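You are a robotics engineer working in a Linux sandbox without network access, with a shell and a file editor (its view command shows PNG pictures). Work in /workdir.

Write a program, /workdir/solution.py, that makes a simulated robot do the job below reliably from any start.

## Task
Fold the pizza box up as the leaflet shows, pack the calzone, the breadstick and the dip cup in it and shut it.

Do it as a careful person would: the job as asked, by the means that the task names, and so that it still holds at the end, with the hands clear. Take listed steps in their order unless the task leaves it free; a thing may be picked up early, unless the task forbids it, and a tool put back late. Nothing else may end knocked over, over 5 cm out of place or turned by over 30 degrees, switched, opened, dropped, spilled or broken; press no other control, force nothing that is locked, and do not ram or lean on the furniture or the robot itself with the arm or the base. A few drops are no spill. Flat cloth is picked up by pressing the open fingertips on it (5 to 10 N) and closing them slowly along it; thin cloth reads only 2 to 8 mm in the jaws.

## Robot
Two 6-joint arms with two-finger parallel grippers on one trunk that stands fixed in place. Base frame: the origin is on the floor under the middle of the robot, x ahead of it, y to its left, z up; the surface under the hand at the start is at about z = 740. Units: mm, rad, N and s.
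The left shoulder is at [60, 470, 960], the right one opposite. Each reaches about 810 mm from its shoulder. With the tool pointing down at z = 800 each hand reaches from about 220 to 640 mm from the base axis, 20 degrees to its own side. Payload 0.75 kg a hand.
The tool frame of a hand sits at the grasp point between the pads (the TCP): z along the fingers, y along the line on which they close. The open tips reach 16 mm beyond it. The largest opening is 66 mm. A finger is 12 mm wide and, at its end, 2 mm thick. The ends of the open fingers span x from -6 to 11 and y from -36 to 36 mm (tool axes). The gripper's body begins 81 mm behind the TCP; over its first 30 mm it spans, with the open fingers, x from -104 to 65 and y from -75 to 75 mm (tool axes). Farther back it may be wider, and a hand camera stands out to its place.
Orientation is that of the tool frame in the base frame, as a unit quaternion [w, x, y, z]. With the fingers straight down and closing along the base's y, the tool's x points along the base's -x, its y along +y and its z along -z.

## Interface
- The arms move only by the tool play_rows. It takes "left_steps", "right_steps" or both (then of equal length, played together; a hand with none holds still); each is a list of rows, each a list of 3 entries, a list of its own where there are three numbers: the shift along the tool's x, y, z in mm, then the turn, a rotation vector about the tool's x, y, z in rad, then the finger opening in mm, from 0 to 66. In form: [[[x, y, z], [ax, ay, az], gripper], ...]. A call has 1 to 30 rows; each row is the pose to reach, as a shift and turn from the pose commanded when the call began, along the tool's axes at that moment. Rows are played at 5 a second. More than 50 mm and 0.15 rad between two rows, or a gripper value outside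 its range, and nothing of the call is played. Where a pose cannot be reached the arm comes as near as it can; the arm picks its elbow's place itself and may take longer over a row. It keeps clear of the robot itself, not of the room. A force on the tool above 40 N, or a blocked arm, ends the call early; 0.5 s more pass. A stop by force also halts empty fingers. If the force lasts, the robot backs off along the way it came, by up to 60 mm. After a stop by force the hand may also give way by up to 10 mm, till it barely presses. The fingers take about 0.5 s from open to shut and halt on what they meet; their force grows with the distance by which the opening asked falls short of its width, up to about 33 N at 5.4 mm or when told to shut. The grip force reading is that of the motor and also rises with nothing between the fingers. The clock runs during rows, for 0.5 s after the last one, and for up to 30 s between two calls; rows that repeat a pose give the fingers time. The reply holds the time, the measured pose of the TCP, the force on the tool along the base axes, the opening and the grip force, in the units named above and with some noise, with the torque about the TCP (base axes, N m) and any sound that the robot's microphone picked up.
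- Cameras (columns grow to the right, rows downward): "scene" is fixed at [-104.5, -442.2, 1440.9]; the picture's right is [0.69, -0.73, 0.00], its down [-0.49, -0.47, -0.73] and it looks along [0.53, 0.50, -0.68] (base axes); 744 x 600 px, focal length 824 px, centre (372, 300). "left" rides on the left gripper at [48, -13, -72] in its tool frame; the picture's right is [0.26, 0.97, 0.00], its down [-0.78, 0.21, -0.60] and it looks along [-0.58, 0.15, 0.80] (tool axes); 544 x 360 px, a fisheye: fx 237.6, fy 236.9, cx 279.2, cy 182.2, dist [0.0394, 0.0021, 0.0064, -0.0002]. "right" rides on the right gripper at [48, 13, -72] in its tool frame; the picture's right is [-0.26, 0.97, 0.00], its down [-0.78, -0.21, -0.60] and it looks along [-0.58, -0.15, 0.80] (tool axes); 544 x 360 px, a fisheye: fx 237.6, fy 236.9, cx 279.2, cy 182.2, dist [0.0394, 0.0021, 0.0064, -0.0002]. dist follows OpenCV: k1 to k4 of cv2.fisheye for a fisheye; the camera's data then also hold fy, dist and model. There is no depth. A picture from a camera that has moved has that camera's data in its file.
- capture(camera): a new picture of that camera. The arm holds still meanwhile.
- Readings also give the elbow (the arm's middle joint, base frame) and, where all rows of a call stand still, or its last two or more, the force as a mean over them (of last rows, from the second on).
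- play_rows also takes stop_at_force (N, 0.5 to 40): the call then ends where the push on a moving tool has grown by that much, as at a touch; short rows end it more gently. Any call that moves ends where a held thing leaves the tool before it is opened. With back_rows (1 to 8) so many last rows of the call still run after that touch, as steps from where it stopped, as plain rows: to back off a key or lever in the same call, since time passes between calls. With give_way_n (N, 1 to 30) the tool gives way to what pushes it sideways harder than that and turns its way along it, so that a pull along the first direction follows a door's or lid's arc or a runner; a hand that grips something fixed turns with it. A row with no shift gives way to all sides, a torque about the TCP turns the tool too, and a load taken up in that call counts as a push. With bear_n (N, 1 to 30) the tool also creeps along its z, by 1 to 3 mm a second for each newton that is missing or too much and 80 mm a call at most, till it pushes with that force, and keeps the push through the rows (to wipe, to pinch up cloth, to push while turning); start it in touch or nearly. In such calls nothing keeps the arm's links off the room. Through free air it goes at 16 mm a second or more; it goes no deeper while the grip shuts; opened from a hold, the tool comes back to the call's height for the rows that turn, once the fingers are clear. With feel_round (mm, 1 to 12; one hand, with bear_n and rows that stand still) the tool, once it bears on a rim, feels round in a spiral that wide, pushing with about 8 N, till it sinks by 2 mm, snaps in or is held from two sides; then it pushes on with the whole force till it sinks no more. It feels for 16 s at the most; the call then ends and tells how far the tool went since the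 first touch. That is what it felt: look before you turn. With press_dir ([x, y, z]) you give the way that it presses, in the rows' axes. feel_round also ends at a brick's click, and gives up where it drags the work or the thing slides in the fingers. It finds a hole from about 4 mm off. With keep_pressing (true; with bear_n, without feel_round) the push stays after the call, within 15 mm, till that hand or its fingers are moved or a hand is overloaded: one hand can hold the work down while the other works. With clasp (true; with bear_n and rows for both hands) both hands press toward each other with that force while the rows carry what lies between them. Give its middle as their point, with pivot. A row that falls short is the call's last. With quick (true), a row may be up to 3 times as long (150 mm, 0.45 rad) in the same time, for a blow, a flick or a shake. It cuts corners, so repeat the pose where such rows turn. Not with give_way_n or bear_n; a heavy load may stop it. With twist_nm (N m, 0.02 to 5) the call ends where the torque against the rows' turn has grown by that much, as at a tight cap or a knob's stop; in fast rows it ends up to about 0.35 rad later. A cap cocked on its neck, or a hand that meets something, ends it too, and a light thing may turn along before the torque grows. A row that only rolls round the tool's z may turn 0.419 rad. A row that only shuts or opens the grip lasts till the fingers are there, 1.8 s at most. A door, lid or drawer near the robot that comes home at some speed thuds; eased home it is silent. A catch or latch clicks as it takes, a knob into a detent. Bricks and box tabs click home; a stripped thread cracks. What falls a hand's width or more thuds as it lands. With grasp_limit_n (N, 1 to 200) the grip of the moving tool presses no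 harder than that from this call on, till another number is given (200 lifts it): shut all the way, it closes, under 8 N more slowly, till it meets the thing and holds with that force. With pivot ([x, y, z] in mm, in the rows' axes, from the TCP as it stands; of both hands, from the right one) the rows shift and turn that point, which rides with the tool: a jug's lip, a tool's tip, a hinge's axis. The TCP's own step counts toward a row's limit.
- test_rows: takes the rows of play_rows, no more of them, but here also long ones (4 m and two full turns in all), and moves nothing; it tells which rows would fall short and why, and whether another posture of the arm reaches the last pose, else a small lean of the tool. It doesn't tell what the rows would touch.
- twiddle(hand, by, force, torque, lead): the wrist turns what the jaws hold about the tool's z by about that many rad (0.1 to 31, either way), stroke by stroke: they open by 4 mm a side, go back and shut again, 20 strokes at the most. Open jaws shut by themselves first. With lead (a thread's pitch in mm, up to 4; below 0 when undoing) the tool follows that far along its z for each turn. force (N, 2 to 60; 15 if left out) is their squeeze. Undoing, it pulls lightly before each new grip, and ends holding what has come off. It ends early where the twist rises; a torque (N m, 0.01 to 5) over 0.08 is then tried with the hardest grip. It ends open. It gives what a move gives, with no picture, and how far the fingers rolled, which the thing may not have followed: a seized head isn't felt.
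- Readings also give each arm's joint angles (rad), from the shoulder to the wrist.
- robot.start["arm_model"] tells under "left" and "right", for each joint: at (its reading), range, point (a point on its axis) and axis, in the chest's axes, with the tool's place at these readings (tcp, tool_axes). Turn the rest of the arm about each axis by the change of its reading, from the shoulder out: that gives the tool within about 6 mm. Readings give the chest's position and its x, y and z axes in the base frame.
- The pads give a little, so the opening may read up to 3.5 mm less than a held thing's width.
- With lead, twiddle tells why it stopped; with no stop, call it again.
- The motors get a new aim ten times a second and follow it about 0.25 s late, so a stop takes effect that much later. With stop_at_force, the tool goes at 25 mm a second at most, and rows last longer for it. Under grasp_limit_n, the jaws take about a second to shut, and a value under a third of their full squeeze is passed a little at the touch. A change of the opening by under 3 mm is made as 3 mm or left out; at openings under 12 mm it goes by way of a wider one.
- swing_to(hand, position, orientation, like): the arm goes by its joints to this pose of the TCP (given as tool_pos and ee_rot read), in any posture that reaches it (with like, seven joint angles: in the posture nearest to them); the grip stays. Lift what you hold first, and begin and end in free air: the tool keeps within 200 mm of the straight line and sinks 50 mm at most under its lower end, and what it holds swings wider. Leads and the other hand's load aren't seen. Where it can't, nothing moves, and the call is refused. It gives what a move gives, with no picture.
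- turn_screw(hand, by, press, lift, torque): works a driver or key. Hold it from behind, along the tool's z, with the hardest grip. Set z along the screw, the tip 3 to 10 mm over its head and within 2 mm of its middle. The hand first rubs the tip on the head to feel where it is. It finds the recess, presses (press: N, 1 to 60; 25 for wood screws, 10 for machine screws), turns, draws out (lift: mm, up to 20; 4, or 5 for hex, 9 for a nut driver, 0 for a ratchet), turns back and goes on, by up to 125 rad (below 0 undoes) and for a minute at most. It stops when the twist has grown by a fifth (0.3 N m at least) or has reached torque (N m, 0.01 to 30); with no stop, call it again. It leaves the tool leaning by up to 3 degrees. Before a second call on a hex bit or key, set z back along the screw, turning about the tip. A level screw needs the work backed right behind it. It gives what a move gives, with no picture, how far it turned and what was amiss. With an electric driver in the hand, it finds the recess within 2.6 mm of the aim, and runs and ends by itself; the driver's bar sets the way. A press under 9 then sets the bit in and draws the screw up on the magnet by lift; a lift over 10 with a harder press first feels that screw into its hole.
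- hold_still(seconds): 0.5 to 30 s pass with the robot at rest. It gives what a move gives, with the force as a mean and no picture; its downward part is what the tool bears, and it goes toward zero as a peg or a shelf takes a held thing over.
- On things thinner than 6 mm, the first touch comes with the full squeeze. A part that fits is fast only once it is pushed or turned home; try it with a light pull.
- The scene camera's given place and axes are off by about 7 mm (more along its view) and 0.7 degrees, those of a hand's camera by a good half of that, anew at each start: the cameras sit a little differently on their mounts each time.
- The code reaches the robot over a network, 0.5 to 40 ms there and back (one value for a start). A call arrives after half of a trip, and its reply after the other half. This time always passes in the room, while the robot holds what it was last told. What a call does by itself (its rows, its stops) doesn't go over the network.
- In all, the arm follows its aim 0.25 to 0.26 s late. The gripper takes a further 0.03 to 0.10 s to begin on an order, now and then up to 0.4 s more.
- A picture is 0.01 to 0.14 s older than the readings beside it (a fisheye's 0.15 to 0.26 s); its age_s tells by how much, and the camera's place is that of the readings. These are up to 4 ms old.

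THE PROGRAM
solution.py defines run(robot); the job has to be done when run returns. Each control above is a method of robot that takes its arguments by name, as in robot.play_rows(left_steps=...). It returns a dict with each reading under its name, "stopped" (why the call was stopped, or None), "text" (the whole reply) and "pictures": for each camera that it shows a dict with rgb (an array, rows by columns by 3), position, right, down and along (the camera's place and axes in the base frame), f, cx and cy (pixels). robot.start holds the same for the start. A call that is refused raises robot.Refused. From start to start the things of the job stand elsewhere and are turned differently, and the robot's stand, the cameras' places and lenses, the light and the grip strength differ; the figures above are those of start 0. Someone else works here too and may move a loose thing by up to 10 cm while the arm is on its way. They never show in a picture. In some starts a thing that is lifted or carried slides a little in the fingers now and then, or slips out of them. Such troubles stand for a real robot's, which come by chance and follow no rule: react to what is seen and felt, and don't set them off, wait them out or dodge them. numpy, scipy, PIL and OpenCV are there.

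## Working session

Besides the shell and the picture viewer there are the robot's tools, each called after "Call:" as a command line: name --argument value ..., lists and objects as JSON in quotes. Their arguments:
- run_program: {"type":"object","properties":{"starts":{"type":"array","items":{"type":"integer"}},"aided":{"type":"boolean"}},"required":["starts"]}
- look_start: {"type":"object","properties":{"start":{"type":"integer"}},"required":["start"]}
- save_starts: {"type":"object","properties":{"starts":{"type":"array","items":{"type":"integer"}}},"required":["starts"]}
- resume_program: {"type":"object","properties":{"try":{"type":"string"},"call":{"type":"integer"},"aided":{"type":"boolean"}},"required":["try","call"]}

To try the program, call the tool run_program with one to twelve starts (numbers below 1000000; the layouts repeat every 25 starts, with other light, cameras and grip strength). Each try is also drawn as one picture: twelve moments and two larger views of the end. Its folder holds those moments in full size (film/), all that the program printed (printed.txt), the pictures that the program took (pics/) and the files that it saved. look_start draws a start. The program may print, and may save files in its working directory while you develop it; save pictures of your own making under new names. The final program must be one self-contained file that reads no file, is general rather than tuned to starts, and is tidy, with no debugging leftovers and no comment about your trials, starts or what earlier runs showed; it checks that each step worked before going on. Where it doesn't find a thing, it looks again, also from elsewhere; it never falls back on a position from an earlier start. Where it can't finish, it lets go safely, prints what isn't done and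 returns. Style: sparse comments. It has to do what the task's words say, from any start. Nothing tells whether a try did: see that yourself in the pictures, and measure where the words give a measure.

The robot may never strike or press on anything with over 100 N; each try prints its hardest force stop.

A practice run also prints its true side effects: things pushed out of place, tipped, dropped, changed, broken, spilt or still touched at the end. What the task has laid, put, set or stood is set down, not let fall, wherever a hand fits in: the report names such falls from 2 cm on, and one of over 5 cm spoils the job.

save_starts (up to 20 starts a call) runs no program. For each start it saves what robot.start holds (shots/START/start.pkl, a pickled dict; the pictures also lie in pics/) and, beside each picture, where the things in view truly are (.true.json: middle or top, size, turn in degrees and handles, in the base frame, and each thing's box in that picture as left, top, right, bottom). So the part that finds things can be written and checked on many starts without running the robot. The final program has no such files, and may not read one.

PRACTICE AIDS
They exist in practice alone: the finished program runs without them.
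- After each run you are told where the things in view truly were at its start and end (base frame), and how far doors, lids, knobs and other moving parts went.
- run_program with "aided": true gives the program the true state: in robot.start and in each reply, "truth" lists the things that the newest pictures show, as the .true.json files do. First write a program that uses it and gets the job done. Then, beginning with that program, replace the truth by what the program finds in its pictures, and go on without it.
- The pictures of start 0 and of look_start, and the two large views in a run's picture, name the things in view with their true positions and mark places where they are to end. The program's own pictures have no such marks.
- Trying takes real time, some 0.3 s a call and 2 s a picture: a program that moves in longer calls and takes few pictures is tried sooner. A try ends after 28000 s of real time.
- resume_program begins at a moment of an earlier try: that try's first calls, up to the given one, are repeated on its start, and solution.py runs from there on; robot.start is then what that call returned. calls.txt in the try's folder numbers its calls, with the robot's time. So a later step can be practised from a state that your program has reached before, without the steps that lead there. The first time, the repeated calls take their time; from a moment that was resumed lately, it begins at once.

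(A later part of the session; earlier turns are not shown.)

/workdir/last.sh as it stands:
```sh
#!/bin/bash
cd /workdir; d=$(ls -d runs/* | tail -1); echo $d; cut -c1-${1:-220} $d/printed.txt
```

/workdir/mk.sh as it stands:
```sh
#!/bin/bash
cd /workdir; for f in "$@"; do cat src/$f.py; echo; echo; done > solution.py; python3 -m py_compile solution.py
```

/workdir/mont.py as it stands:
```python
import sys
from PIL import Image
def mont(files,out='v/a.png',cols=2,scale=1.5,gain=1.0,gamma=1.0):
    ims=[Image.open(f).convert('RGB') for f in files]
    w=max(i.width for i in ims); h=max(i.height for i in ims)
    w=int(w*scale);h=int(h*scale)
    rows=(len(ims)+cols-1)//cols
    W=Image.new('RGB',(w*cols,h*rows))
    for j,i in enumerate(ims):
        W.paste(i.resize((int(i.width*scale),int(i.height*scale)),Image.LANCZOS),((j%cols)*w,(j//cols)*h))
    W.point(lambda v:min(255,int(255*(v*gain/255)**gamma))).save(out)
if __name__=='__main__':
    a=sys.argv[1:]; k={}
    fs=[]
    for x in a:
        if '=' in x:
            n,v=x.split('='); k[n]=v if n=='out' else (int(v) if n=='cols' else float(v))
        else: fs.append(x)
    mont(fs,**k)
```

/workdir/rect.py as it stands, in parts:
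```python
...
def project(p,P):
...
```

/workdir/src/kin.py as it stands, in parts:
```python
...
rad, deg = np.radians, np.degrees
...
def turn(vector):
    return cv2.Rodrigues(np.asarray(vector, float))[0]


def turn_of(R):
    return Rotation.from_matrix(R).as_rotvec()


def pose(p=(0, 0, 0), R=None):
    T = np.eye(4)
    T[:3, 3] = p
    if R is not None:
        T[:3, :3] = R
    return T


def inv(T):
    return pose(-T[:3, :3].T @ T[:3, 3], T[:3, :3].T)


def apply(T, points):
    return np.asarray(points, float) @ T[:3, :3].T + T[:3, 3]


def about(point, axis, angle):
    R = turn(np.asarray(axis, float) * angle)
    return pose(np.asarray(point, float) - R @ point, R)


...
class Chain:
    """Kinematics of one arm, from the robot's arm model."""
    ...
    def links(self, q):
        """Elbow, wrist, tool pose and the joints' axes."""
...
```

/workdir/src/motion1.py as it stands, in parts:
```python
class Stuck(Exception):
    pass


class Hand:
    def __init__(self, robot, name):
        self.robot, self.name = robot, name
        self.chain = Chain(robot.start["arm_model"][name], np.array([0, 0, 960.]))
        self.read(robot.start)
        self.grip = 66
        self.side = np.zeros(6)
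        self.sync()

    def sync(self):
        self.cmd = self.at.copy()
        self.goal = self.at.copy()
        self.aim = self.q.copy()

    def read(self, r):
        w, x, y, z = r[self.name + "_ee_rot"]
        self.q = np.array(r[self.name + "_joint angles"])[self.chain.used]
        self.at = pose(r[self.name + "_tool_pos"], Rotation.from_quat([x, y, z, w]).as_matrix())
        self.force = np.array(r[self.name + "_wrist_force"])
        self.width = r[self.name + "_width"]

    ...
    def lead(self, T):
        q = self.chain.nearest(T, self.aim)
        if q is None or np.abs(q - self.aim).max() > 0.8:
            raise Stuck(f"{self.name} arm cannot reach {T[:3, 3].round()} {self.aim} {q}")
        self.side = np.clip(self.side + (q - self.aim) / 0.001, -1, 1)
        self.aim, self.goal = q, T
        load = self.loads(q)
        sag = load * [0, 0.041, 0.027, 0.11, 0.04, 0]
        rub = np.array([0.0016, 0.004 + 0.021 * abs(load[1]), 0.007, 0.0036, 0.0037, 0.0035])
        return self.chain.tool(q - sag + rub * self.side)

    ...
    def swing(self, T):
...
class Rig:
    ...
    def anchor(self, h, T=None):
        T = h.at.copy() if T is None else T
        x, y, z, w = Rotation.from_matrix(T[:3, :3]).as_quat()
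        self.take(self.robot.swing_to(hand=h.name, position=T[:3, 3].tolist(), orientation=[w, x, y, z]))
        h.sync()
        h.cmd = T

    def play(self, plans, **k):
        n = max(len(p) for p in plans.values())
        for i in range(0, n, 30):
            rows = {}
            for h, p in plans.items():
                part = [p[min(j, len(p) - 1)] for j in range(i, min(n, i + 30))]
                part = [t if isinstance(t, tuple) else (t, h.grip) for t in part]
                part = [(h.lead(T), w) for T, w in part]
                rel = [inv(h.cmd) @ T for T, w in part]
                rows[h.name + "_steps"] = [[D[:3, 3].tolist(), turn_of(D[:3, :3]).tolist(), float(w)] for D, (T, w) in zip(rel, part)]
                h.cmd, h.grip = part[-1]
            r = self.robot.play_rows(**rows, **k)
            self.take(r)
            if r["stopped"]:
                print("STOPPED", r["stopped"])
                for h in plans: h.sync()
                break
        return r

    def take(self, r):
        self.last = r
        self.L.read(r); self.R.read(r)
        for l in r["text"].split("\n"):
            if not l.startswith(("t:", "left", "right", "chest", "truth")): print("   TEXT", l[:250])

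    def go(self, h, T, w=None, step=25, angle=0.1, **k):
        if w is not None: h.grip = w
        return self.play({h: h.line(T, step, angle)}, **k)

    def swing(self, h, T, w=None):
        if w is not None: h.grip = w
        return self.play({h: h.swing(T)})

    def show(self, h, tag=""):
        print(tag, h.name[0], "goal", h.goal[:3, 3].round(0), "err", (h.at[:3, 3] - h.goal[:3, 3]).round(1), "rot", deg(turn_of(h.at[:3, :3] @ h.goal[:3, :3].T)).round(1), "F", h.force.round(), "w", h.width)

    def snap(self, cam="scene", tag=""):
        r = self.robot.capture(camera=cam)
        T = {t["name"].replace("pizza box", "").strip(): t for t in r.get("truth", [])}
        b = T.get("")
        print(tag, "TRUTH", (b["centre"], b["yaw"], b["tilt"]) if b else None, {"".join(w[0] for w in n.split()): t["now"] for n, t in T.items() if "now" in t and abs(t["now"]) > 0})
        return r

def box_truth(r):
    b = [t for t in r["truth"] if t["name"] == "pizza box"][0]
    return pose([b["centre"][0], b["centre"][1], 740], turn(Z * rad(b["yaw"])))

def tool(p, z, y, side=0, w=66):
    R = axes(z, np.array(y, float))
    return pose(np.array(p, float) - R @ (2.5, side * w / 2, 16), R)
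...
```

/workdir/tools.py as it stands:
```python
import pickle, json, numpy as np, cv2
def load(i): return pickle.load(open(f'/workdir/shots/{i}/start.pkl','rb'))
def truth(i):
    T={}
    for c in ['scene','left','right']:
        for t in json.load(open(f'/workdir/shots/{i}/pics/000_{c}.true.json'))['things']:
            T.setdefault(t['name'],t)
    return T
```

```bash
cd /workdir
cat > t2.py <<'EOF'
exec(open('src/kin.py').read())
import pickle,glob
from rect import project
np.set_printoptions(suppress=True,precision=2,linewidth=200)
# half outline, anticlockwise for x>0 going from front to back
HALF=np.array([(0,-197.9),(31,-197.9),(32,-202.4),(64,-202.4),(65,-197.9),(80,-197.9),(83,-149.4),(83,-142.6),(86.5,-142.6),(88.5,-147.2),(126,-147.2),(136,-129),(136,-88.2),(137.7,-88.2),(137.7,88.2),(136,88.2),(136,127),(126,145.5),(88.5,145.5),(82,145),(95,152),(106.5,163),(116,178),(124.5,196),(124.5,293),(82,310),(82,316.2),(77,316.2),(66,359),(0,359)],float)
SKIP={1,3,6,7,8,12,14,18,25,26}
def samples(H,step=5):
    P=[];N=[];I=[]
    for sx in (1,-1):
        for i in range(len(H)-1):
            if i in SKIP: continue
            a,b=H[i],H[i+1]; L=np.linalg.norm(b-a); n=max(1,int(L/step))
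            t=(b-a)/L
            for s in (np.arange(n)+.5)/n:
                p=a+(b-a)*s
                P.append([p[0]*sx,p[1],3]); N.append([t[1]*sx,-t[0],0]); I.append((i,s))
    return np.array(P),np.array(N),np.array(I)
def moved(p,x):
    R=turn(x[3:6]); q=dict(p); q['position']=p['position']+x[:3]
    for k in('right','down','along'): q[k]=R@p[k]
    return q
def features(rgb):
    f=cv2.GaussianBlur(rgb.astype(np.float32),(0,0),0.7)
    ch=(f[...,0]*.6+f[...,1]*.4-f[...,2])/(f[...,0]*.6+f[...,1]*.4+f[...,2]+20)
    return np.dstack([ch,f[...,0],f[...,2]])
def measure(p,F,Pw,Nw,r):
    uv=project(p,Pw); T=np.cross(Z,Nw); t=project(p,Pw+T*.5)-uv; t/=np.linalg.norm(t,axis=1)[:,None]
    n=np.stack([t[:,1],-t[:,0]],1); n*=np.sign(np.sum(n*(project(p,Pw+Nw*.5)-uv),1))[:,None]
    s=np.arange(-r-3,r+3.01,.5)
    prof=0
    for k in (-1.5,0,1.5):
        g=(uv[:,None]+n[:,None]*s[None,:,None]+k*t[:,None]).astype(np.float32)
        prof=prof+cv2.remap(F,g[...,0],g[...,1],cv2.INTER_LINEAR,borderValue=(0,0,0))/3
    ins,out=prof[:,:-12],prof[:,12:]
    g=prof[:,4:-8,0]-prof[:,8:-4,0]
    ok=(ins[...,1]>55)&(out[...,2]>40)&(ins[...,0]>0.15)&(ins[...,0]-out[...,0]>0.08)
    sc=g*ok*np.exp(-.5*(s[6:-6]/r)**2)
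    k=np.clip(sc.argmax(1),1,sc.shape[1]-2); i=np.arange(len(k))
    a,b,c=g[i,k-1],g[i,k],g[i,k+1]
    d=s[6:-6][k]+.5*np.clip(.5*(a-c)/np.minimum(a-2*b+c,-1e-6),-1,1)
    good=sc[i,k]>0.03
    return uv+n*d[:,None],n,good
def fit(p,B,H=HALF):
    F=features(p['rgb']); P,N,I=samples(H); x=np.zeros(6)
    Pw=apply(B,P); Nw=N@B[:3,:3].T
    prior=np.array([8,8,8,.06,.06,.06])
    for r in (30,24,16,10,6,4,3,3):
        q=moved(p,x)
        see=np.sum((q['position']-Pw)*Nw,1)>0
        Pe=Pw-np.outer(see,Z)*3
        m,n,good=measure(q,F,Pe,Nw,r)
        for it in range(4):
            res=lambda x: np.sum((project(moved(p,x),Pe)-m)*n,1)[good]
            e=res(x); J=np.stack([(res(x+d*prior*1e-3)-e)*1e3 for d in np.eye(6)],1)
            w=1/(1+(e/(r*.25))**2)**2/(r*.25)**2
            x=x-prior*np.linalg.solve(J.T@(J*w[:,None])+np.eye(6),J.T@(w*e)+x/prior)
    cov=np.linalg.inv(J.T@(J*w[:,None])+np.eye(6))*np.outer(prior,prior)
    return dict(x=x,e=e,m=m[good],n=n[good],I=I[good],P=P[good],N=N[good],see=see[good],cov=cov,uv=project(moved(p,x),Pe))
if __name__=='__main__':
    out=[];ims=[]
    for f in sorted(glob.glob('runs/006*/log.pkl')):
        for e in pickle.load(open(f,'rb')):
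            if 'pic' not in e: continue
            r=fit(e['pic'],e['B']); r.update(f=f,log=e); out.append(r)
            if 'start0' in f: print(f[9:16],e['h'],(np.abs(r['e'])<1).sum(),len(r['e']),'%.2f'%np.median(np.abs(r['e'])),r['x'][:3],deg(r['x'][3:]),np.sqrt(np.diag(r['cov']))[:3])
            im=e['pic']['rgb'].copy()
            for u in r['uv']: cv2.circle(im,tuple((u*16).astype(int)),16,(0,0,255),-1,16,4)
            for u in r['m']: cv2.circle(im,tuple((u*16).astype(int)),12,(255,0,0),-1,16,4)
            ims.append(im)
    pickle.dump(out,open('v/fits.pkl','wb'))
    cv2.imwrite('v/a.png',np.vstack([np.hstack(ims[k:k+9:3]) for k in (0,17,35)])[...,::-1])
EOF
time python3 t2.py
```

```text
start0/ left 163 166 0.18 [-0.28  7.22  1.63] [-0.29  1.96 -1.34] [0.57 0.23 0.42]
start0/ left 127 135 0.21 [-3.67  4.46  2.49] [-0.22  1.56 -1.4 ] [0.8  0.77 0.37]
start0/ left 195 202 0.13 [-1.5  -3.96  5.29] [-1.85 -0.36 -1.26] [0.43 0.39 0.61]
start0/ left 164 167 0.15 [-2.57  2.48  7.45] [-0.96  2.   -1.17] [0.75 0.4  0.14]
start0/ left 154 164 0.25 [-0.33 -0.71  1.35] [ 0.36  2.12 -0.8 ] [0.73 0.41 0.25]
start0/ left 124 130 0.21 [0.38 6.04 5.09] [ 0.38  2.42 -1.11] [0.99 1.02 0.48]
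start0/ left 197 199 0.20 [0.89 0.21 9.26] [-2.1   0.43 -1.24] [0.64 0.32 0.38]
start0/ left 128 135 0.17 [-4.18  4.63  1.16] [ 0.1   1.53 -1.26] [0.75 0.76 0.34]
start0/ left 175 178 0.13 [-0.41  4.67  3.98] [-1.74  1.17 -1.44] [0.63 0.25 0.46]
start0/ left 126 147 0.17 [0.55 6.19 7.31] [ 0.06  2.74 -0.5 ] [0.71 0.35 0.36]
start0/ left 144 167 0.15 [-0.73  6.55  8.3 ] [-0.59  2.53 -0.92] [0.93 0.55 0.46]
start0/ left 129 137 0.24 [-3.45 -0.71  4.84] [-0.44  1.43 -1.47] [0.74 0.28 0.19]
start0/ left 109 115 0.12 [-0.86  0.57 -2.68] [1.6  0.5  0.07] [0.81 0.55 0.36]
start0/ left 118 125 0.14 [-2.26  2.93  7.15] [ 0.05  2.61 -0.26] [1.36 0.57 0.25]
start0/ right 154 180 0.14 [2.36 3.39 6.88] [-0.87  0.45  0.82] [0.97 0.47 0.96]
start0/ right 205 219 0.19 [-2.65 -0.88 -4.42] [-0.72 -0.76  1.16] [0.48 0.16 0.39]
start0/ right 199 213 0.19 [ 1.37  4.51 -1.75] [-0.07 -1.09  2.09] [0.41 0.24 0.53]
start0/ right 170 182 0.16 [-2.34  0.04 -1.81] [-0.05 -1.34  1.13] [0.44 1.02 1.01]
start0/ right 201 202 0.15 [-0.07  0.27 -1.75] [-0.22 -1.14  1.6 ] [0.61 1.2  0.58]
start0/ right 263 280 0.17 [-2.    2.11 -1.53] [-0.11 -0.91  1.84] [0.31 0.22 0.54]
start0/ right 154 179 0.21 [-8.3   4.51 -1.99] [-0.43 -1.39  1.12] [0.46 0.54 1.21]
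start0/ right 135 143 0.14 [-5.94  0.49 -2.44] [-0.21 -1.91  0.57] [0.91 1.68 1.33]
start0/ right 245 268 0.23 [-3.43  0.29 -4.97] [-0.38 -1.23  1.33] [0.4  0.22 0.63]
start0/ right 160 179 0.16 [-7.65  3.42 -4.2 ] [-0.41 -1.4   1.39] [0.37 0.23 0.73]
start0/ right 163 181 0.18 [-5.66  2.01 -3.66] [-0.13 -1.64  1.02] [0.33 0.53 0.71]
start0/ right 140 161 0.12 [-3.4   3.41  0.75] [-0.38 -1.03  1.24] [0.81 0.34 1.31]
start0/ right 155 165 0.18 [-5.88  5.88 -1.01] [-0.65 -1.04  0.86] [0.48 0.67 0.7 ]
start0/ right 199 219 0.15 [-2.46  2.83 -1.54] [-0.36 -1.11  1.74] [0.47 0.21 0.46]
real	0m3.783s
user	0m3.521s
sys	0m0.400s
```

View /workdir/v/a.png

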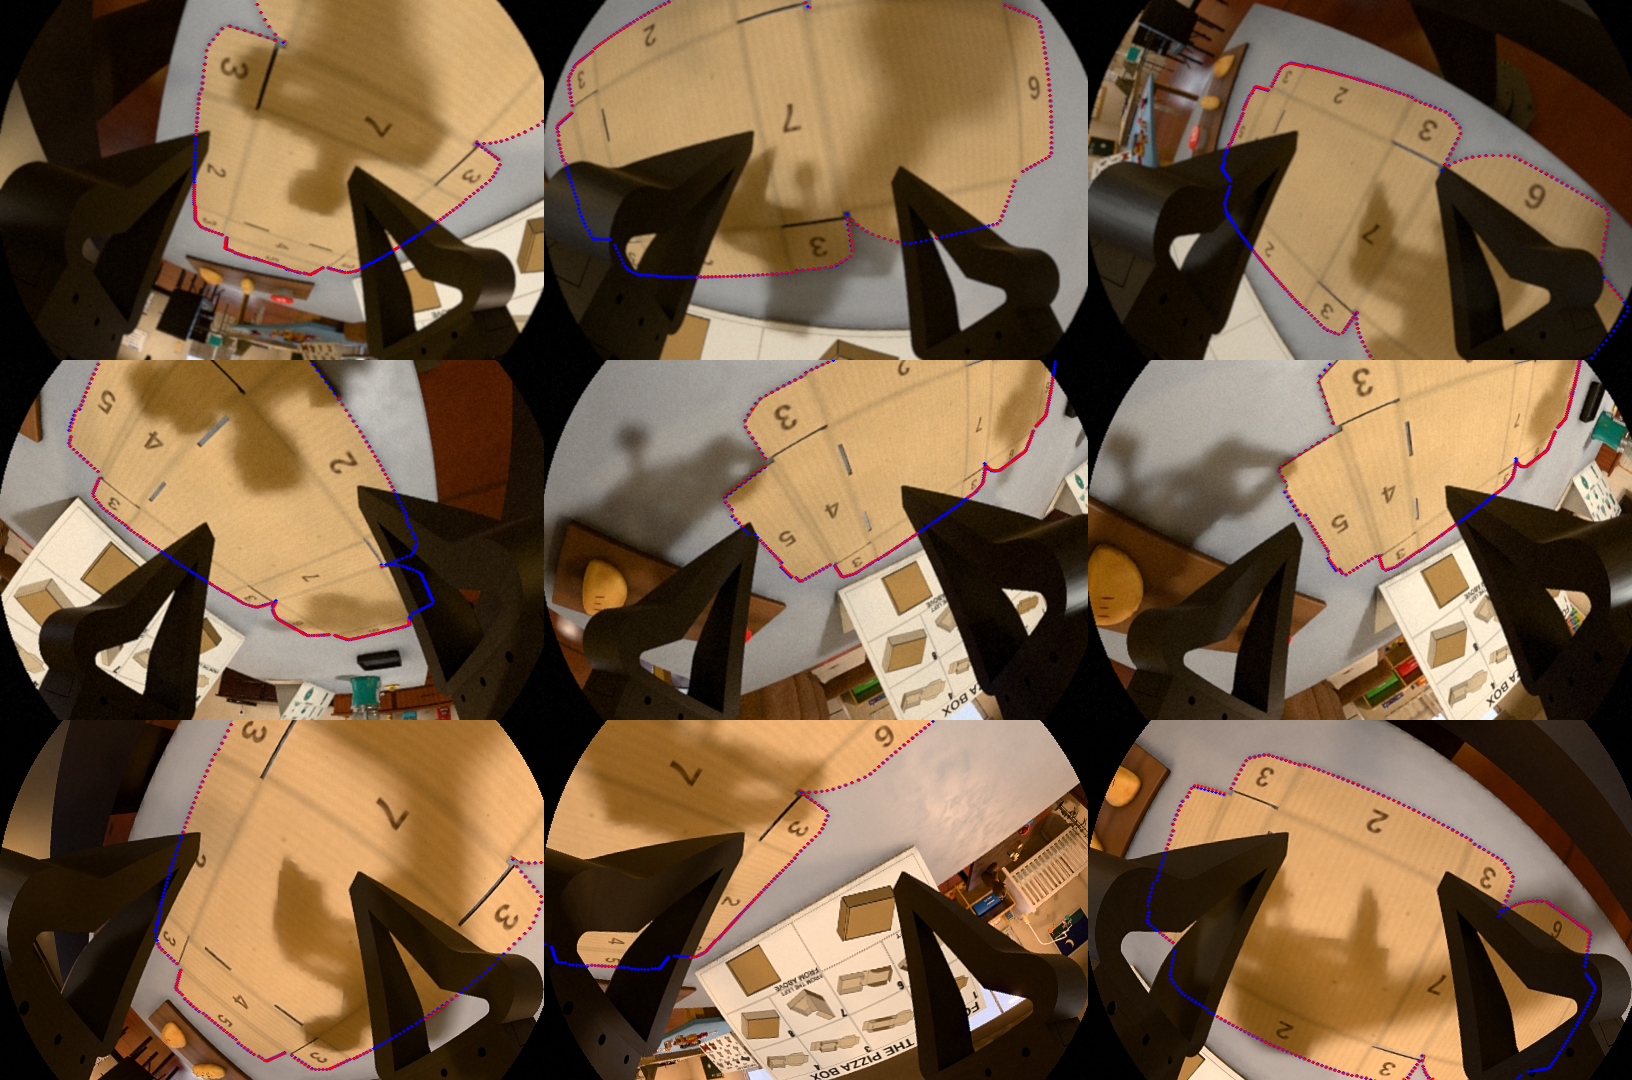

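```bash
cd /workdir && cat > t3.py <<'EOF'
from t2 import *
from tools import load
from scipy.optimize import least_squares
out=pickle.load(open('v/fits.pkl','rb'))
# outline refinement: per segment normal offsets at both ends, marginalising the camera poses
nH=len(HALF)-1
A=np.zeros((2*nH,2*nH)); b=np.zeros(2*nH)
for r in out:
    p=r['log']['pic'];B=r['log']['B'];x=r['x']
    k=(np.abs(r['e'])<1.5)
    if k.sum()<80: continue
    Pe=apply(B,r['P']-np.outer(r['see'],Z)*3)[k];Nw=(r['N']@B[:3,:3].T)[k];m=r['m'][k];n=r['n'][k];I=r['I'][k]
    res=lambda x,d=0: np.sum((project(moved(p,x),Pe+d*Nw)-m)*n,1)
    e=res(x);sc=np.array([1,1,1,.01,.01,.01])
    J=np.stack([(res(x+d*sc*1e-3)-e)*1e3 for d in np.eye(6)],1)
    g=(res(x,1e-3)-e)*1e3
    K=np.zeros((len(e),2*nH));i=np.arange(len(e))
    K[i,2*I[:,0].astype(int)]=g*(1-I[:,1]);K[i,2*I[:,0].astype(int)+1]=g*I[:,1]
    Q=np.eye(len(e))-J@np.linalg.pinv(J)
    A+=K.T@Q@K;b-=K.T@Q@e
d=np.linalg.solve(A+np.eye(2*nH)*1,b).reshape(-1,2)
for i in range(nH):
    if i not in SKIP: print(i,HALF[i],HALF[i+1],d[i])
d0=load(0)
C={h:Chain(d0['arm_model'][h],np.array([0,0,960])) for h in ['left','right']}
def loads(c,q):
    elbow, wrist, T, axis = c.links(q)
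    pivot = np.array([c.shoulder] * 2 + [elbow] + [wrist] * 3)
    return np.sum(axis * np.cross(wrist + 90 * T[:3, 2] - pivot, -Z), 1) / 1000
def campose(p): return pose(p['position'],np.column_stack([p['right'],p['down'],p['along']]))
def se3(x): return pose(x[:3],turn(x[3:]))
for f in sorted(set(r['f'] for r in out)):
  for h in ('left','right'):
    E=[r for r in out if r['f']==f and r['log']['h']==h and (np.abs(r['e'])<1).sum()>80]
    c=C[h]
    for mode in (0,1,2):
      def res(x,raw=False):
        o=[]
        for r in E:
            e=r['log'];q=e['q'];Tc=campose(e['pic']);ld=loads(c,q)
            dq=x[:6]*.01
            if mode>=1: dq=dq+x[15:21]*ld*.1
            if mode>=2: dq=dq+x[21:27]*.01*np.sign(e['qc']-e['prev'])
            Tt=c.tool(q+dq)@se3(x[6:12]*[1,1,1,.01,.01,.01])@inv(c.tool(q))@Tc
            Tt=about(e['B'][:3,3],Z,x[14]*.01)@Tt; Tt[:2,3]+=x[12:14]
            v=np.r_[Tt[:3,3]-Tc[:3,3],turn_of(Tt[:3,:3]@Tc[:3,:3].T)]-r['x']
            o.append(v*[1,1,1,57,57,57] if raw else np.linalg.solve(np.linalg.cholesky(r['cov']+np.diag([.3,.3,.3,.001,.001,.001])**2),v))
        if raw: return np.array(o)
        return np.r_[np.concatenate(o),x/np.r_[[3]*6,[4]*3,[1]*3,.5,.5,.5,[1]*6,[1]*6]]
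      s=least_squares(res,np.zeros(27))
      print(f[9:16],h[0],mode,'rms',res(s.x,True).std(0),'off',s.x[:6].round(1),'mnt',s.x[6:12].round(1),'\n      flex',s.x[15:21].round(1),'bl',s.x[21:].round(1)) if mode==2 else print('    ',mode,res(s.x,True).std(0))
EOF
time python3 t3.py
```

```text
0 [   0.  -197.9] [  31.  -197.9] [0.77 0.97]
2 [  32.  -202.4] [  64.  -202.4] [-0.44 -0.71]
4 [  65.  -197.9] [  80.  -197.9] [1.1  0.33]
5 [  80.  -197.9] [  83.  -149.4] [0.92 0.73]
9 [  88.5 -147.2] [ 126.  -147.2] [0.69 0.89]
10 [ 126.  -147.2] [ 136. -129.] [ 0.11 -0.6 ]
11 [ 136. -129.] [136.  -88.2] [-0.41 -0.19]
13 [137.7 -88.2] [137.7  88.2] [-0.09 -0.15]
15 [136.   88.2] [136. 127.] [-0.36 -0.35]
16 [136. 127.] [126.  145.5] [-0.41  0.19]
17 [126.  145.5] [ 88.5 145.5] [1.22 0.95]
19 [ 82. 145.] [ 95. 152.] [-2.14 -0.74]
20 [ 95. 152.] [106.5 163. ] [-0.63 -0.9 ]
21 [106.5 163. ] [116. 178.] [-0.69 -0.36]
22 [116. 178.] [124.5 196. ] [-0.25  0.14]
23 [124.5 196. ] [124.5 293. ] [0.49 0.35]
24 [124.5 293. ] [ 82. 310.] [-0.51 -0.63]
27 [ 77.  316.2] [ 66. 359.] [ 0.12 -0.96]
28 [ 66. 359.] [  0. 359.] [-0.72 -0.86]
     0 [1.01 0.94 0.59 0.11 0.22 0.1 ]
     1 [1.01 0.98 0.53 0.12 0.19 0.09]
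start0/ l 2 rms [0.98 0.96 0.38 0.12 0.2  0.08] off [-0.9  0.7 -0.9  1.6  3.4 -2.2] mnt [ 5.5 -2.4 -1.6  0.5 -0.1  0.2] 
      flex [-0.  -0.1  0.   0.1 -0.4  0. ] bl [-0.1 -0.1 -0.1 -0.   0.  -0.1]
     0 [2.02 1.28 2.37 0.19 0.51 0.19]
     1 [2.03 1.26 2.35 0.19 0.51 0.19]
start0/ r 2 rms [2.02 1.29 2.33 0.17 0.51 0.18] off [ 1.4  0.8  0.1 -2.8 -0.3 -0.2] mnt [ 3.8 -0.3 -0.  -0.3 -0.5 -0. ] 
      flex [-0.   0.  -0.4 -0.1 -0.2 -0. ] bl [-0.  -0.1 -0.1 -0.   0.   0.1]
     0 [1.31 1.68 0.67 0.18 0.26 0.24]
     1 [1.34 1.68 0.66 0.2  0.28 0.19]
start17 l 2 rms [1.21 1.61 0.67 0.2  0.29 0.19] off [ 0.4 -2.5  1.5  2.8 -4.9 -1. ] mnt [-3.   1.9  4.2 -0.8  0.5  0.1] 
      flex [-0.   0.2  0.   1.2  0.2  0. ] bl [ 0.1  0.  -0.   0.   0.  -0.1]
     0 [2.11 2.21 1.72 0.25 0.35 0.28]
     1 [2.02 2.19 1.7  0.25 0.34 0.28]
start17 r 2 rms [2.02 2.17 1.65 0.25 0.35 0.28] off [ 0.3  0.7 -0.5  0.   0.6  0.3] mnt [-0.  -2.3  2.4  0.1 -0.2  0. ] 
      flex [ 0.  -0.1 -0.1  0.1 -0.1  0. ] bl [-0. -0. -0. -0. -0.  0.]
     0 [1.56 1.31 0.85 0.25 0.31 0.23]
     1 [1.59 1.34 0.74 0.24 0.3  0.24]
start18 l 2 rms [1.62 1.34 0.78 0.23 0.3  0.23] off [-4.4 -0.7 -0.2 12.   2.6  2.2] mnt [-0.1 -2.1  3.6  1.   0.4 -0.2] 
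      flex [ 0.   0.1 -0.2 -0.4 -0.1 -0. ] bl [ 0.   0.  -0.  -0.1 -0.   0. ]
     0 [1.9  1.09 1.56 0.14 0.34 0.19]
     1 [1.9  1.09 1.55 0.15 0.34 0.19]
start18 r 2 rms [1.93 0.99 1.55 0.15 0.33 0.2 ] off [ 0.8  0.7  0.3 -2.  -1.   7. ] mnt [-8.6  5.2  4.2 -1.3 -0.9  0.8] 
      flex [ 0.  -0.1 -0.1  0.2  0.1 -0. ] bl [ 0.  -0.  -0.1  0.   0.  -0. ]
real	0m16.407s
user	0m16.635s
sys	0m0.084s
```

```bash
cd /workdir && python3 - <<'EOF'
s=open('t2.py').read()
import re
new="HALF=np.array([(0,-198.7),(31,-198.7),(32,-201.8),(64,-201.8),(65,-198.7),(80.8,-198.7),(83.8,-149.4),(83.8,-142.6),(86.5,-142.6),(88.5,-148),(125.7,-148),(135.7,-128.2),(135.7,-88.2),(137.6,-88.2),(137.6,88.2),(135.7,88.2),(135.7,126.8),(125.7,146.5),(88.5,146.5),(82,147),(94.6,152.6),(105.9,163.4),(115.7,178.2),(124.9,196.6),(124.9,292.3),(82,309.4),(82,316.2),(77.2,316.2),(65.3,358.2),(0,358.2)],float)"
s=re.sub(r"HALF=np.array.*",new,s,count=1)
open('t2.py','w').write(s)
s=open('t3.py').read()
s=s.replace("A=np.zeros((2*nH,2*nH)); b=np.zeros(2*nH)","A=np.zeros((2*nH+2,2*nH+2)); b=np.zeros(2*nH+2)").replace("K=np.zeros((len(e),2*nH));","K=np.zeros((len(e),2*nH+2));K[:,-1]=1;K[:,-2]=r['see'][k];").replace("np.eye(2*nH)*1","np.eye(2*nH+2)*1").replace("d0=load(0)","print('bias',d[-1])\nd0=load(0)")
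s=s.replace("np.sign(e['qc']-e['prev'])","np.tanh(ld/0.005)").replace("for mode in (0,1,2)","for mode in (0,2)")
open('t3.py','w').write(s)
EOF
python3 t2.py >/dev/null; python3 t3.py
```

```text
0 [   0.  -198.7] [  31.  -198.7] [-0.23  0.09]
2 [  32.  -201.8] [  64.  -201.8] [-0.31 -0.44]
4 [  65.  -198.7] [  80.8 -198.7] [ 0.14 -0.68]
5 [  80.8 -198.7] [  83.8 -149.4] [0.32 0.13]
9 [  88.5 -148. ] [ 125.7 -148. ] [-0.09  0.19]
10 [ 125.7 -148. ] [ 135.7 -128.2] [-0.18 -0.25]
11 [ 135.7 -128.2] [135.7 -88.2] [-0.14  0.06]
13 [137.6 -88.2] [137.6  88.2] [-0.06  0.04]
15 [135.7  88.2] [135.7 126.8] [0.04 0.05]
16 [135.7 126.8] [125.7 146.5] [-0.07  0.  ]
17 [125.7 146.5] [ 88.5 146.5] [0.33 0.12]
19 [ 82. 147.] [ 94.6 152.6] [-0.35  0.82]
20 [ 94.6 152.6] [105.9 163.4] [0.54 0.59]
21 [105.9 163.4] [115.7 178.2] [0.53 0.68]
22 [115.7 178.2] [124.9 196.6] [0.61 0.64]
23 [124.9 196.6] [124.9 292.3] [0.46 0.49]
24 [124.9 292.3] [ 82.  309.4] [ 0.01 -0.01]
27 [ 77.2 316.2] [ 65.3 358.2] [0.34 0.25]
28 [ 65.3 358.2] [  0.  358.2] [0.33 0.06]
bias [ 0.04 -0.52]
     0 [0.54 0.6  0.33 0.08 0.08 0.09]
start0/ l 2 rms [0.53 0.6  0.31 0.09 0.08 0.08] off [-1.   0.6 -0.7  1.8  3.3 -2.2] mnt [ 5.7 -2.  -0.8  0.6 -0.1  0.2] 
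      flex [ 0.  -0.1  0.   0.1 -0.5 -0. ] bl [-0.   0.1 -0.1 -0.   0.1  0. ]
     0 [1.03 0.88 1.6  0.14 0.27 0.17]
start0/ r 2 rms [1.05 0.86 1.59 0.14 0.27 0.16] off [ 1.3  0.3 -0.  -2.8 -0.4 -0.4] mnt [ 3.9 -0.5  1.  -0.4 -0.5 -0. ] 
      flex [-0.   0.  -0.2 -0.   0.3 -0. ] bl [-0.   0.  -0.  -0.  -0.1  0. ]
     0 [0.85 1.06 0.7  0.11 0.17 0.15]
start17 l 2 rms [1.03 1.11 0.68 0.13 0.25 0.11] off [ 0.4 -2.2  1.5  2.9 -5.2 -1.1] mnt [-2.7  2.3  3.9 -0.7  0.5  0.1] 
      flex [-0.   0.2 -0.   1.1  0.1  0. ] bl [-0.  -0.2  0.2 -0.1 -0.   0. ]
     0 [0.43 0.94 0.72 0.12 0.13 0.12]
start17 r 2 rms [0.42 0.9  0.64 0.13 0.12 0.11] off [ 0.3  0.4 -0.5  0.   0.5  0.4] mnt [-0.1 -2.6  3.1  0.1 -0.1  0. ] 
      flex [ 0.  -0.1  0.   0.1 -0.4 -0. ] bl [ 0.   0.  -0.1  0.   0.1  0. ]
     0 [0.61 0.75 0.61 0.13 0.12 0.1 ]
start18 l 2 rms [0.67 0.75 0.51 0.13 0.13 0.1 ] off [-4.5 -0.8  0.4 12.3  2.4  2.1] mnt [ 0.1 -1.6  3.8  1.   0.3 -0.2] 
      flex [-0.   0.1 -0.4 -0.3  0.3  0. ] bl [-0.  -0.1  0.   0.1 -0.2  0. ]
     0 [0.83 0.49 0.83 0.08 0.18 0.11]
start18 r 2 rms [0.84 0.5  0.81 0.08 0.18 0.11] off [ 0.8  0.4  0.1 -1.9 -1.   7.1] mnt [-8.6  5.1  4.  -1.2 -0.9  0.8] 
      flex [ 0.   0.  -0.1  0.1 -0.1 -0. ] bl [-0.   0.   0.   0.   0.1  0. ]
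```

```bash
cd /workdir
python3 - <<'EOF'
s=open('src/motion1.py').read()
s=s.replace("""        self.read(robot.start)
        self.grip = 66""","""        self.offset = np.array({"left": [-1,.6,-.7,1.8,3.3,-2.2], "right": [1.3,.3,0,-2.8,-.4,-.4]}[name]) * 0.01
        self.read(robot.start)
        self.grip = 66""")
s=s.replace("""        self.cmd = self.at.copy()
        self.goal = self.at.copy()
        self.aim = self.q.copy()
""","""        self.cmd = self.raw.copy()
        self.goal = self.at.copy()
        self.aim = self.q + self.offset
""")
s=s.replace("""        self.at = pose(r[self.name + "_tool_pos"], Rotation.from_quat([x, y, z, w]).as_matrix())
""","""        self.raw = pose(r[self.name + "_tool_pos"], Rotation.from_quat([x, y, z, w]).as_matrix())
        self.at = self.chain.tool(self.q + self.offset) @ inv(self.chain.tool(self.q)) @ self.raw
        self.torque = np.array(r[self.name + "_torque"])
""")
s=s.replace("return self.chain.tool(q - sag + rub * self.side)","self.qc = q - self.offset - sag + rub * self.side\n        return self.chain.tool(self.qc)")
s=s.replace("T = h.at.copy() if T is None else T","T = h.raw.copy() if T is None else T")
s=s.replace("""            self.take(r)
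            if r["stopped"]""","""            self.take(r)
            for h in plans: LOG.append((h.name, h.qc, h.q, h.force, h.torque))
            if r["stopped"]""")
s=s.replace("class Stuck","LOG = []\nclass Stuck")
s=s.replace("""    def snap(self, cam="scene", tag=""):
        r = self.robot.capture(camera=cam)
        T = {t["name"].replace("pizza box", "").strip(): t for t in r.get("truth", [])}
        b = T.get("")
        print(tag, "TRUTH", (b["centre"], b["yaw"], b["tilt"]) if b else None, {"".join(w[0] for w in n.split()): t["now"] for n, t in T.items() if "now" in t and abs(t["now"]) > 0})
        return r
""","""    def snap(self, cam="scene", tag=""):
        r = self.robot.capture(camera=cam)
        self.last = r
        print(tag, self.truth())
        return r

    def truth(self):
        T = {t["name"].replace("pizza box", "").strip(): t for t in self.last.get("truth", [])}
        b = T.get("")
        return (f"box {b['centre']} {b['yaw']} {b['tilt']}" if b else "") .replace(".0", "") + " " + " ".join("".join(w[0] for w in n.split()) + "=%d" % t["now"] for n, t in T.items() if "now" in t and abs(t["now"]) > 0)
""")
s=s.replace(""""w", h.width)""",""""w", h.width, self.truth())""")
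open('src/motion1.py','w').write(s)
EOF
cat > src/e3.py <<'EOF'
import pickle
def run(robot):
    g = Rig(robot); L, R = g.L, g.R
    B = box_truth(robot.start)
    g.swing(L, B @ tool([-60, 110, 120], -Z, X), 66)
    zr = [0.3, 0.9, -1]
    g.swing(R, B @ tool([0, -60, 60], zr, [-1, 0, 0]), 0); g.show(R)
    g.go(R, B @ tool([0, -60, 8], zr, [-1, 0, 0]), 0); g.show(R)
    for z in (4, 2, 0, -3, -6):
        g.go(R, B @ tool([0, -60, z], zr, [-1, 0, 0]), 0, step=4); g.show(R, z)
    t = rad(20)
    zl = [np.sin(t), 0, -np.cos(t)]
    B = box_truth(g.snap())
    P = lambda x, z: B @ tool([x, 40, z], zl, X, -1)
    g.go(L, P(-143, 15), 66); g.show(L)
    for x, z in [(-143, 3), (-143, 1), (-143, -1), (-143, 0.5), (-140, .5), (-137, .5), (-134, .5), (-131, .5), (-131, 3), (-131, 6), (-130, 10), (-128, 15)]:
        g.go(L, P(x, z), step=3); g.show(L, (x, z))
        if x in (-137, -131): robot.capture(camera="left")
    g.snap()
    for a in (45, 70, 90, 105, 120):
        g.go(L, P(-86.5 - 42 * np.cos(rad(a)), 1.5 + 42 * np.sin(rad(a))), step=5); g.show(L, a)
    g.snap()
    g.go(L, P(-130, 45), step=8); g.snap(); g.snap('left')
    robot.hold_still(seconds=10); g.snap()
    pickle.dump(LOG, open('log.pkl', 'wb'))
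EOF
./mk.sh kin motion1 e3
```

```text
(no output)
```

Call:
run_program --starts '[0]' --aided true

```text
start 0: the program ran to its end; ended at 48 s after 40 calls; force stops 0; side effects: wp box is still touched; picture: runs/009_start0/film.png
truly, at the start (base frame, mm): pizza box middle [416.0, 110.0, 741.0], turned 11.0 degrees; calzone middle [398.0, -261.0, 761.0], turned -55.0 degrees; pizza box inside top [416.0, 111.0, 743.0], turned 11.0 degrees; breadstick middle [474.0, -222.0, 760.0], turned -68.0 degrees; dip cup middle [545.0, -185.0, 762.0], turned -52.0 degrees; pizza box left side middle [306.0, 88.0, 741.0], turned to 0.0 degrees (shut 90.0, open 0.0); pizza box left front ear middle [329.0, -27.0, 741.0], turned to -0.0 degrees (shut 90.0, open 0.0); pizza box front wall middle [439.0, -5.0, 741.0], turned to -0.0 degrees (shut 90.0, open 0.0); pizza box wall top middle [445.0, -34.0, 741.0], turned to -0.0 degrees (shut 90.0, open 0.0); serving board middle [474.0, -222.0, 745.0], turned -62.0 degrees; pizza box left back ear middle [284.0, 202.0, 741.0], turned to 0.0 degrees (shut 90.0, open 0.0); pizza box inner wall middle [450.0, -62.0, 741.0], turned to 0.0 degrees (shut 90.0, open 0.0); pizza box back wall middle [394.0, 225.0, 741.0], turned to -0.0 degrees (shut 90.0, open 0.0); pizza box right side middle [526.0, 132.0, 741.0], turned to 0.0 degrees (shut 90.0, open 0.0); pizza box right front ear middle [549.0, 16.0, 741.0], turned to -0.0 degrees (shut 90.0, open 0.0); pizza box right back ear middle [503.0, 246.0, 741.0], turned to 0.0 degrees (shut 90.0, open 0.0)
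truly, at the end (base frame, mm): pizza box middle [421.0, 115.0, 741.0], turned 11.0 degrees; calzone middle [398.0, -261.0, 761.0], turned -55.0 degrees; pizza box inside top [421.0, 117.0, 743.0], turned 11.0 degrees; breadstick middle [474.0, -222.0, 760.0], turned -68.0 degrees; pizza box front wall middle [444.0, 0.0, 742.0], turned to 0.0 degrees (shut 90.0, open 0.0); pizza box left side middle [311.0, 94.0, 742.0], turned to 0.3 degrees (shut 90.0, open 0.0); pizza box wall top middle [450.0, -28.0, 742.0], turned to -0.0 degrees (shut 90.0, open 0.0); pizza box left back ear middle [289.0, 208.0, 742.0], turned to 0.0 degrees (shut 90.0, open 0.0); pizza box inner wall middle [455.0, -56.0, 742.0], turned to -0.0 degrees (shut 90.0, open 0.0); pizza box left front ear middle [334.0, -22.0, 742.0], turned to 0.0 degrees (shut 90.0, open 0.0); pizza box right front ear middle [554.0, 21.0, 742.0], turned to 0.0 degrees (shut 90.0, open 0.0); pizza box right side middle [531.0, 137.0, 742.0], turned to 0.0 degrees (shut 90.0, open 0.0); pizza box back wall middle [399.0, 230.0, 741.0], turned to -0.0 degrees (shut 90.0, open 0.0); pizza box left lid wing middle [277.0, 324.0, 742.0], turned to 0.0 degrees (shut 90.0, open 0.0); pizza box right back ear middle [509.0, 251.0, 742.0], turned to 0.0 degrees (shut 90.0, open 0.0); pizza box lid middle [377.0, 340.0, 741.0], turned to -0.0 degrees (shut 90.0, open 0.0)
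truly, parts that move: pizza box left side turns from 90 (shut) to 0 (open) degrees: 0 at the start, 0 to 0.5 on the way, 0.3 at the end; pizza box left front ear turns from 90 (shut) to 0 (open) degrees: -0 at the start, -0 to -0 on the way, 0 at the end; pizza box front wall turns from 90 (shut) to 0 (open) degrees: -0 at the start, -0 to -0 on the way, 0 at the end; pizza box wall top turns from 90 (shut) to 0 (open) degrees: -0 at the start, -0 to -0 on the way, -0 at the end; pizza box left back ear turns from 90 (shut) to 0 (open) degrees: 0 at the start, 0 to 0 on the way, 0 at the end; pizza box inner wall turns from 90 (shut) to 0 (open) degrees: 0 at the start, 0 to 0 on the way, -0 at the end; pizza box back wall turns from 90 (shut) to 0 (open) degrees: -0 at the start, -0 to -0 on the way, -0 at the end; pizza box right side turns from 90 (shut) to 0 (open) degrees: 0 at the start, 0 to 0 on the way, 0 at the end
 rot [ 1.  -0.5 -0.2] F [-7. -9. 12.] w 0.0 box [419, 114, 741] 12 0 
 box [419, 114, 741] 12 0 
 l goal [296. 126. 781.] err [-0.9  1.2  0. ] rot [-0.4  0.1 -0.1] F [-2.  7.  3.] w 65.9 box [419, 114, 741] 12 0 
(-143, 3) l goal [296. 126. 769.] err [ 0.6  0.3 -0.4] rot [-0.1 -0.3  0. ] F [-2.  4.  4.] w 65.9 box [419, 114, 741] 12 0 
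(-143, 1) l goal [296. 126. 767.] err [ 0.6  0.7 -0.3] rot [ 0.1 -0.3  0. ] F [-2.  6.  4.] w 65.9 box [419, 114, 741] 12 0 
(-143, -1) l goal [296. 126. 765.] err [0.3 0.9 0.4] rot [ 0.1 -0.3  0. ] F [-4.  8.  6.] w 65.9 box [419, 114, 741] 12 0 
(-143, 0.5) l goal [296. 126. 767.] err [-1.5  0.7 -1.1] rot [ 0.3  0.4 -0.1] F [ 1. -1. -6.] w 65.9 box [419, 114, 741] 12 0 
(-140, 0.5) l goal [299. 127. 767.] err [-0.6  0.2 -0.3] rot [ 0.2  0.2 -0.3] F [-2.  4.  0.] w 65.9 box [420, 115, 741] 12 0 
(-137, 0.5) l goal [302. 128. 767.] err [-2.1 -0.6 -0.4] rot [-0.   0.1 -0.3] F [-4.  5.  3.] w 65.9 box [420, 115, 741] 12 0 
(-134, 0.5) l goal [305. 128. 767.] err [-4.7 -2.2 -0.4] rot [-0.1  0.1 -0.7] F [-5.  7.  4.] w 65.9 box [420, 115, 741] 12 0 
(-131, 0.5) l goal [308. 129. 767.] err [-6.8 -2.8 -0.9] rot [-0.1  0.1 -1. ] F [-5.  5.  4.] w 65.9 box [420, 115, 741] 11 0 
(-131, 3) l goal [308. 129. 769.] err [-5.8 -1.8 -2.1] rot [ 0.2  0.5 -0.6] F [-2. -0. -7.] w 65.9 box [421, 115, 741] 11 0 ls=0
(-131, 6) l goal [308. 129. 772.] err [ 0.1  0.9 -1.3] rot [ 0.2  0.3 -0. ] F [-0.  0. -7.] w 65.9 box [421, 115, 741] 11 0 ls=0
(-130, 10) l goal [309. 129. 776.] err [ 0.4 -1.1  0.5] rot [-0.3 -0.1  0. ] F [ 1. -2. -7.] w 65.9 box [421, 115, 741] 11 0 ls=0
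(-128, 15) l goal [311. 129. 781.] err [-0.5  0.1 -0.8] rot [ 0.   0.  -0.1] F [-1.  0. -6.] w 65.9 box [421, 115, 741] 11 0 ls=0
 box [421, 115, 741] 11 0 ls=0
45 l goal [323. 132. 798.] err [-0.5  0.2 -1.2] rot [ 0.1  0.3 -0.1] F [-0. -0. -6.] w 65.9 box [421, 115, 741] 11 0 ls=0
70 l goal [338. 135. 807.] err [-0.6  0.3 -1.3] rot [0.2 0.  0.2] F [-0. -1. -6.] w 65.9 box [421, 115, 741] 11 0 ls=0
90 l goal [352. 138. 810.] err [-0.8  0.2  0.2] rot [ 0.1 -0.1  0.1] F [-5.  6.  2.] w 65.9 box [421, 115, 741] 11 0 ls=0
105 l goal [362. 140. 808.] err [-0.2 -0.2  0.1] rot [0.  0.3 0. ] F [-4.  6.  2.] w 65.9 box [421, 115, 741] 11 0 ls=0
120 l goal [372. 142. 804.] err [-1.4 -1.   0.2] rot [-0.1 -0.1 -0.1] F [-5.  7.  3.] w 65.9 box [421, 115, 741] 11 0 ls=0
 box [421, 115, 741] 11 0 ls=0
 box [421, 115, 741] 11 0 ls=0
 box [421, 115, 741] 11 0 ls=0
 box [421, 115, 741] 11 0 ls=0
```

```bash
cd /workdir && ./last.sh | head -12
```

```text
runs/009_start0
 r goal [426.  42. 813.] err [-0.2  0.4 -0.1] rot [-0.1  0.   0.1] F [-6. -7.  3.] w 0.0 box [416, 110, 741] 11 0 
 r goal [426.  42. 761.] err [-0.9  0.2  1.7] rot [ 0.1 -0.1  0.2] F [-6. -5.  4.] w 0.0 box [416, 110, 741] 11 0 
4 r goal [426.  42. 757.] err [0.  1.  2.2] rot [ 0.1 -0.   0.1] F [-6. -7.  7.] w 0.0 box [417, 110, 742] 11 0 
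2 r goal [426.  42. 755.] err [0.3 1.6 4.1] rot [ 0.3 -0.2  0.1] F [-6. -7.  7.] w 0.0 box [417, 111, 742] 11 0 
0 r goal [426.  42. 753.] err [1.1 2.6 5.9] rot [ 0.5 -0.2  0.1] F [-6. -7.  8.] w 0.0 box [418, 112, 741] 11 0 
-3 r goal [426.  42. 750.] err [1.6 3.2 8.9] rot [ 0.8 -0.3 -0. ] F [-7. -8. 10.] w 0.0 box [418, 112, 741] 12 0 
-6 r goal [426.  42. 747.] err [ 2.7  4.8 11.5] rot [ 1.  -0.5 -0.2] F [-7. -9. 12.] w 0.0 box [419, 114, 741] 12 0 
 box [419, 114, 741] 12 0 
 l goal [296. 126. 781.] err [-0.9  1.2  0. ] rot [-0.4  0.1 -0.1] F [-2.  7.  3.] w 65.9 box [419, 114, 741] 12 0 
(-143, 3) l goal [296. 126. 769.] err [ 0.6  0.3 -0.4] rot [-0.1 -0.3  0. ] F [-2.  4.  4.] w 65.9 box [419, 114, 741] 12 0 
(-143, 1) l goal [296. 126. 767.] err [ 0.6  0.7 -0.3] rot [ 0.1 -0.3  0. ] F [-2.  6.  4.] w 65.9 box [419, 114, 741] 12 0 
```

```bash
cd /workdir && ls runs/009_start0/pics/*left.png && python3 -c "
from PIL import Image
import glob
fs=sorted(glob.glob('runs/009_start0/pics/*left.png'))[1:5]
for i,f in enumerate(fs): Image.open(f).crop((120,60,420,260)).save(f'v/{i}.png')
" && python3 mont.py v/{0,1,2,3}.png scale=2.6 gamma=0.7
```

```text
runs/009_start0/pics/000_left.png
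runs/009_start0/pics/022_left.png
runs/009_start0/pics/025_left.png
runs/009_start0/pics/027_left.png
runs/009_start0/pics/030_left.png
runs/009_start0/pics/043_left.png
```

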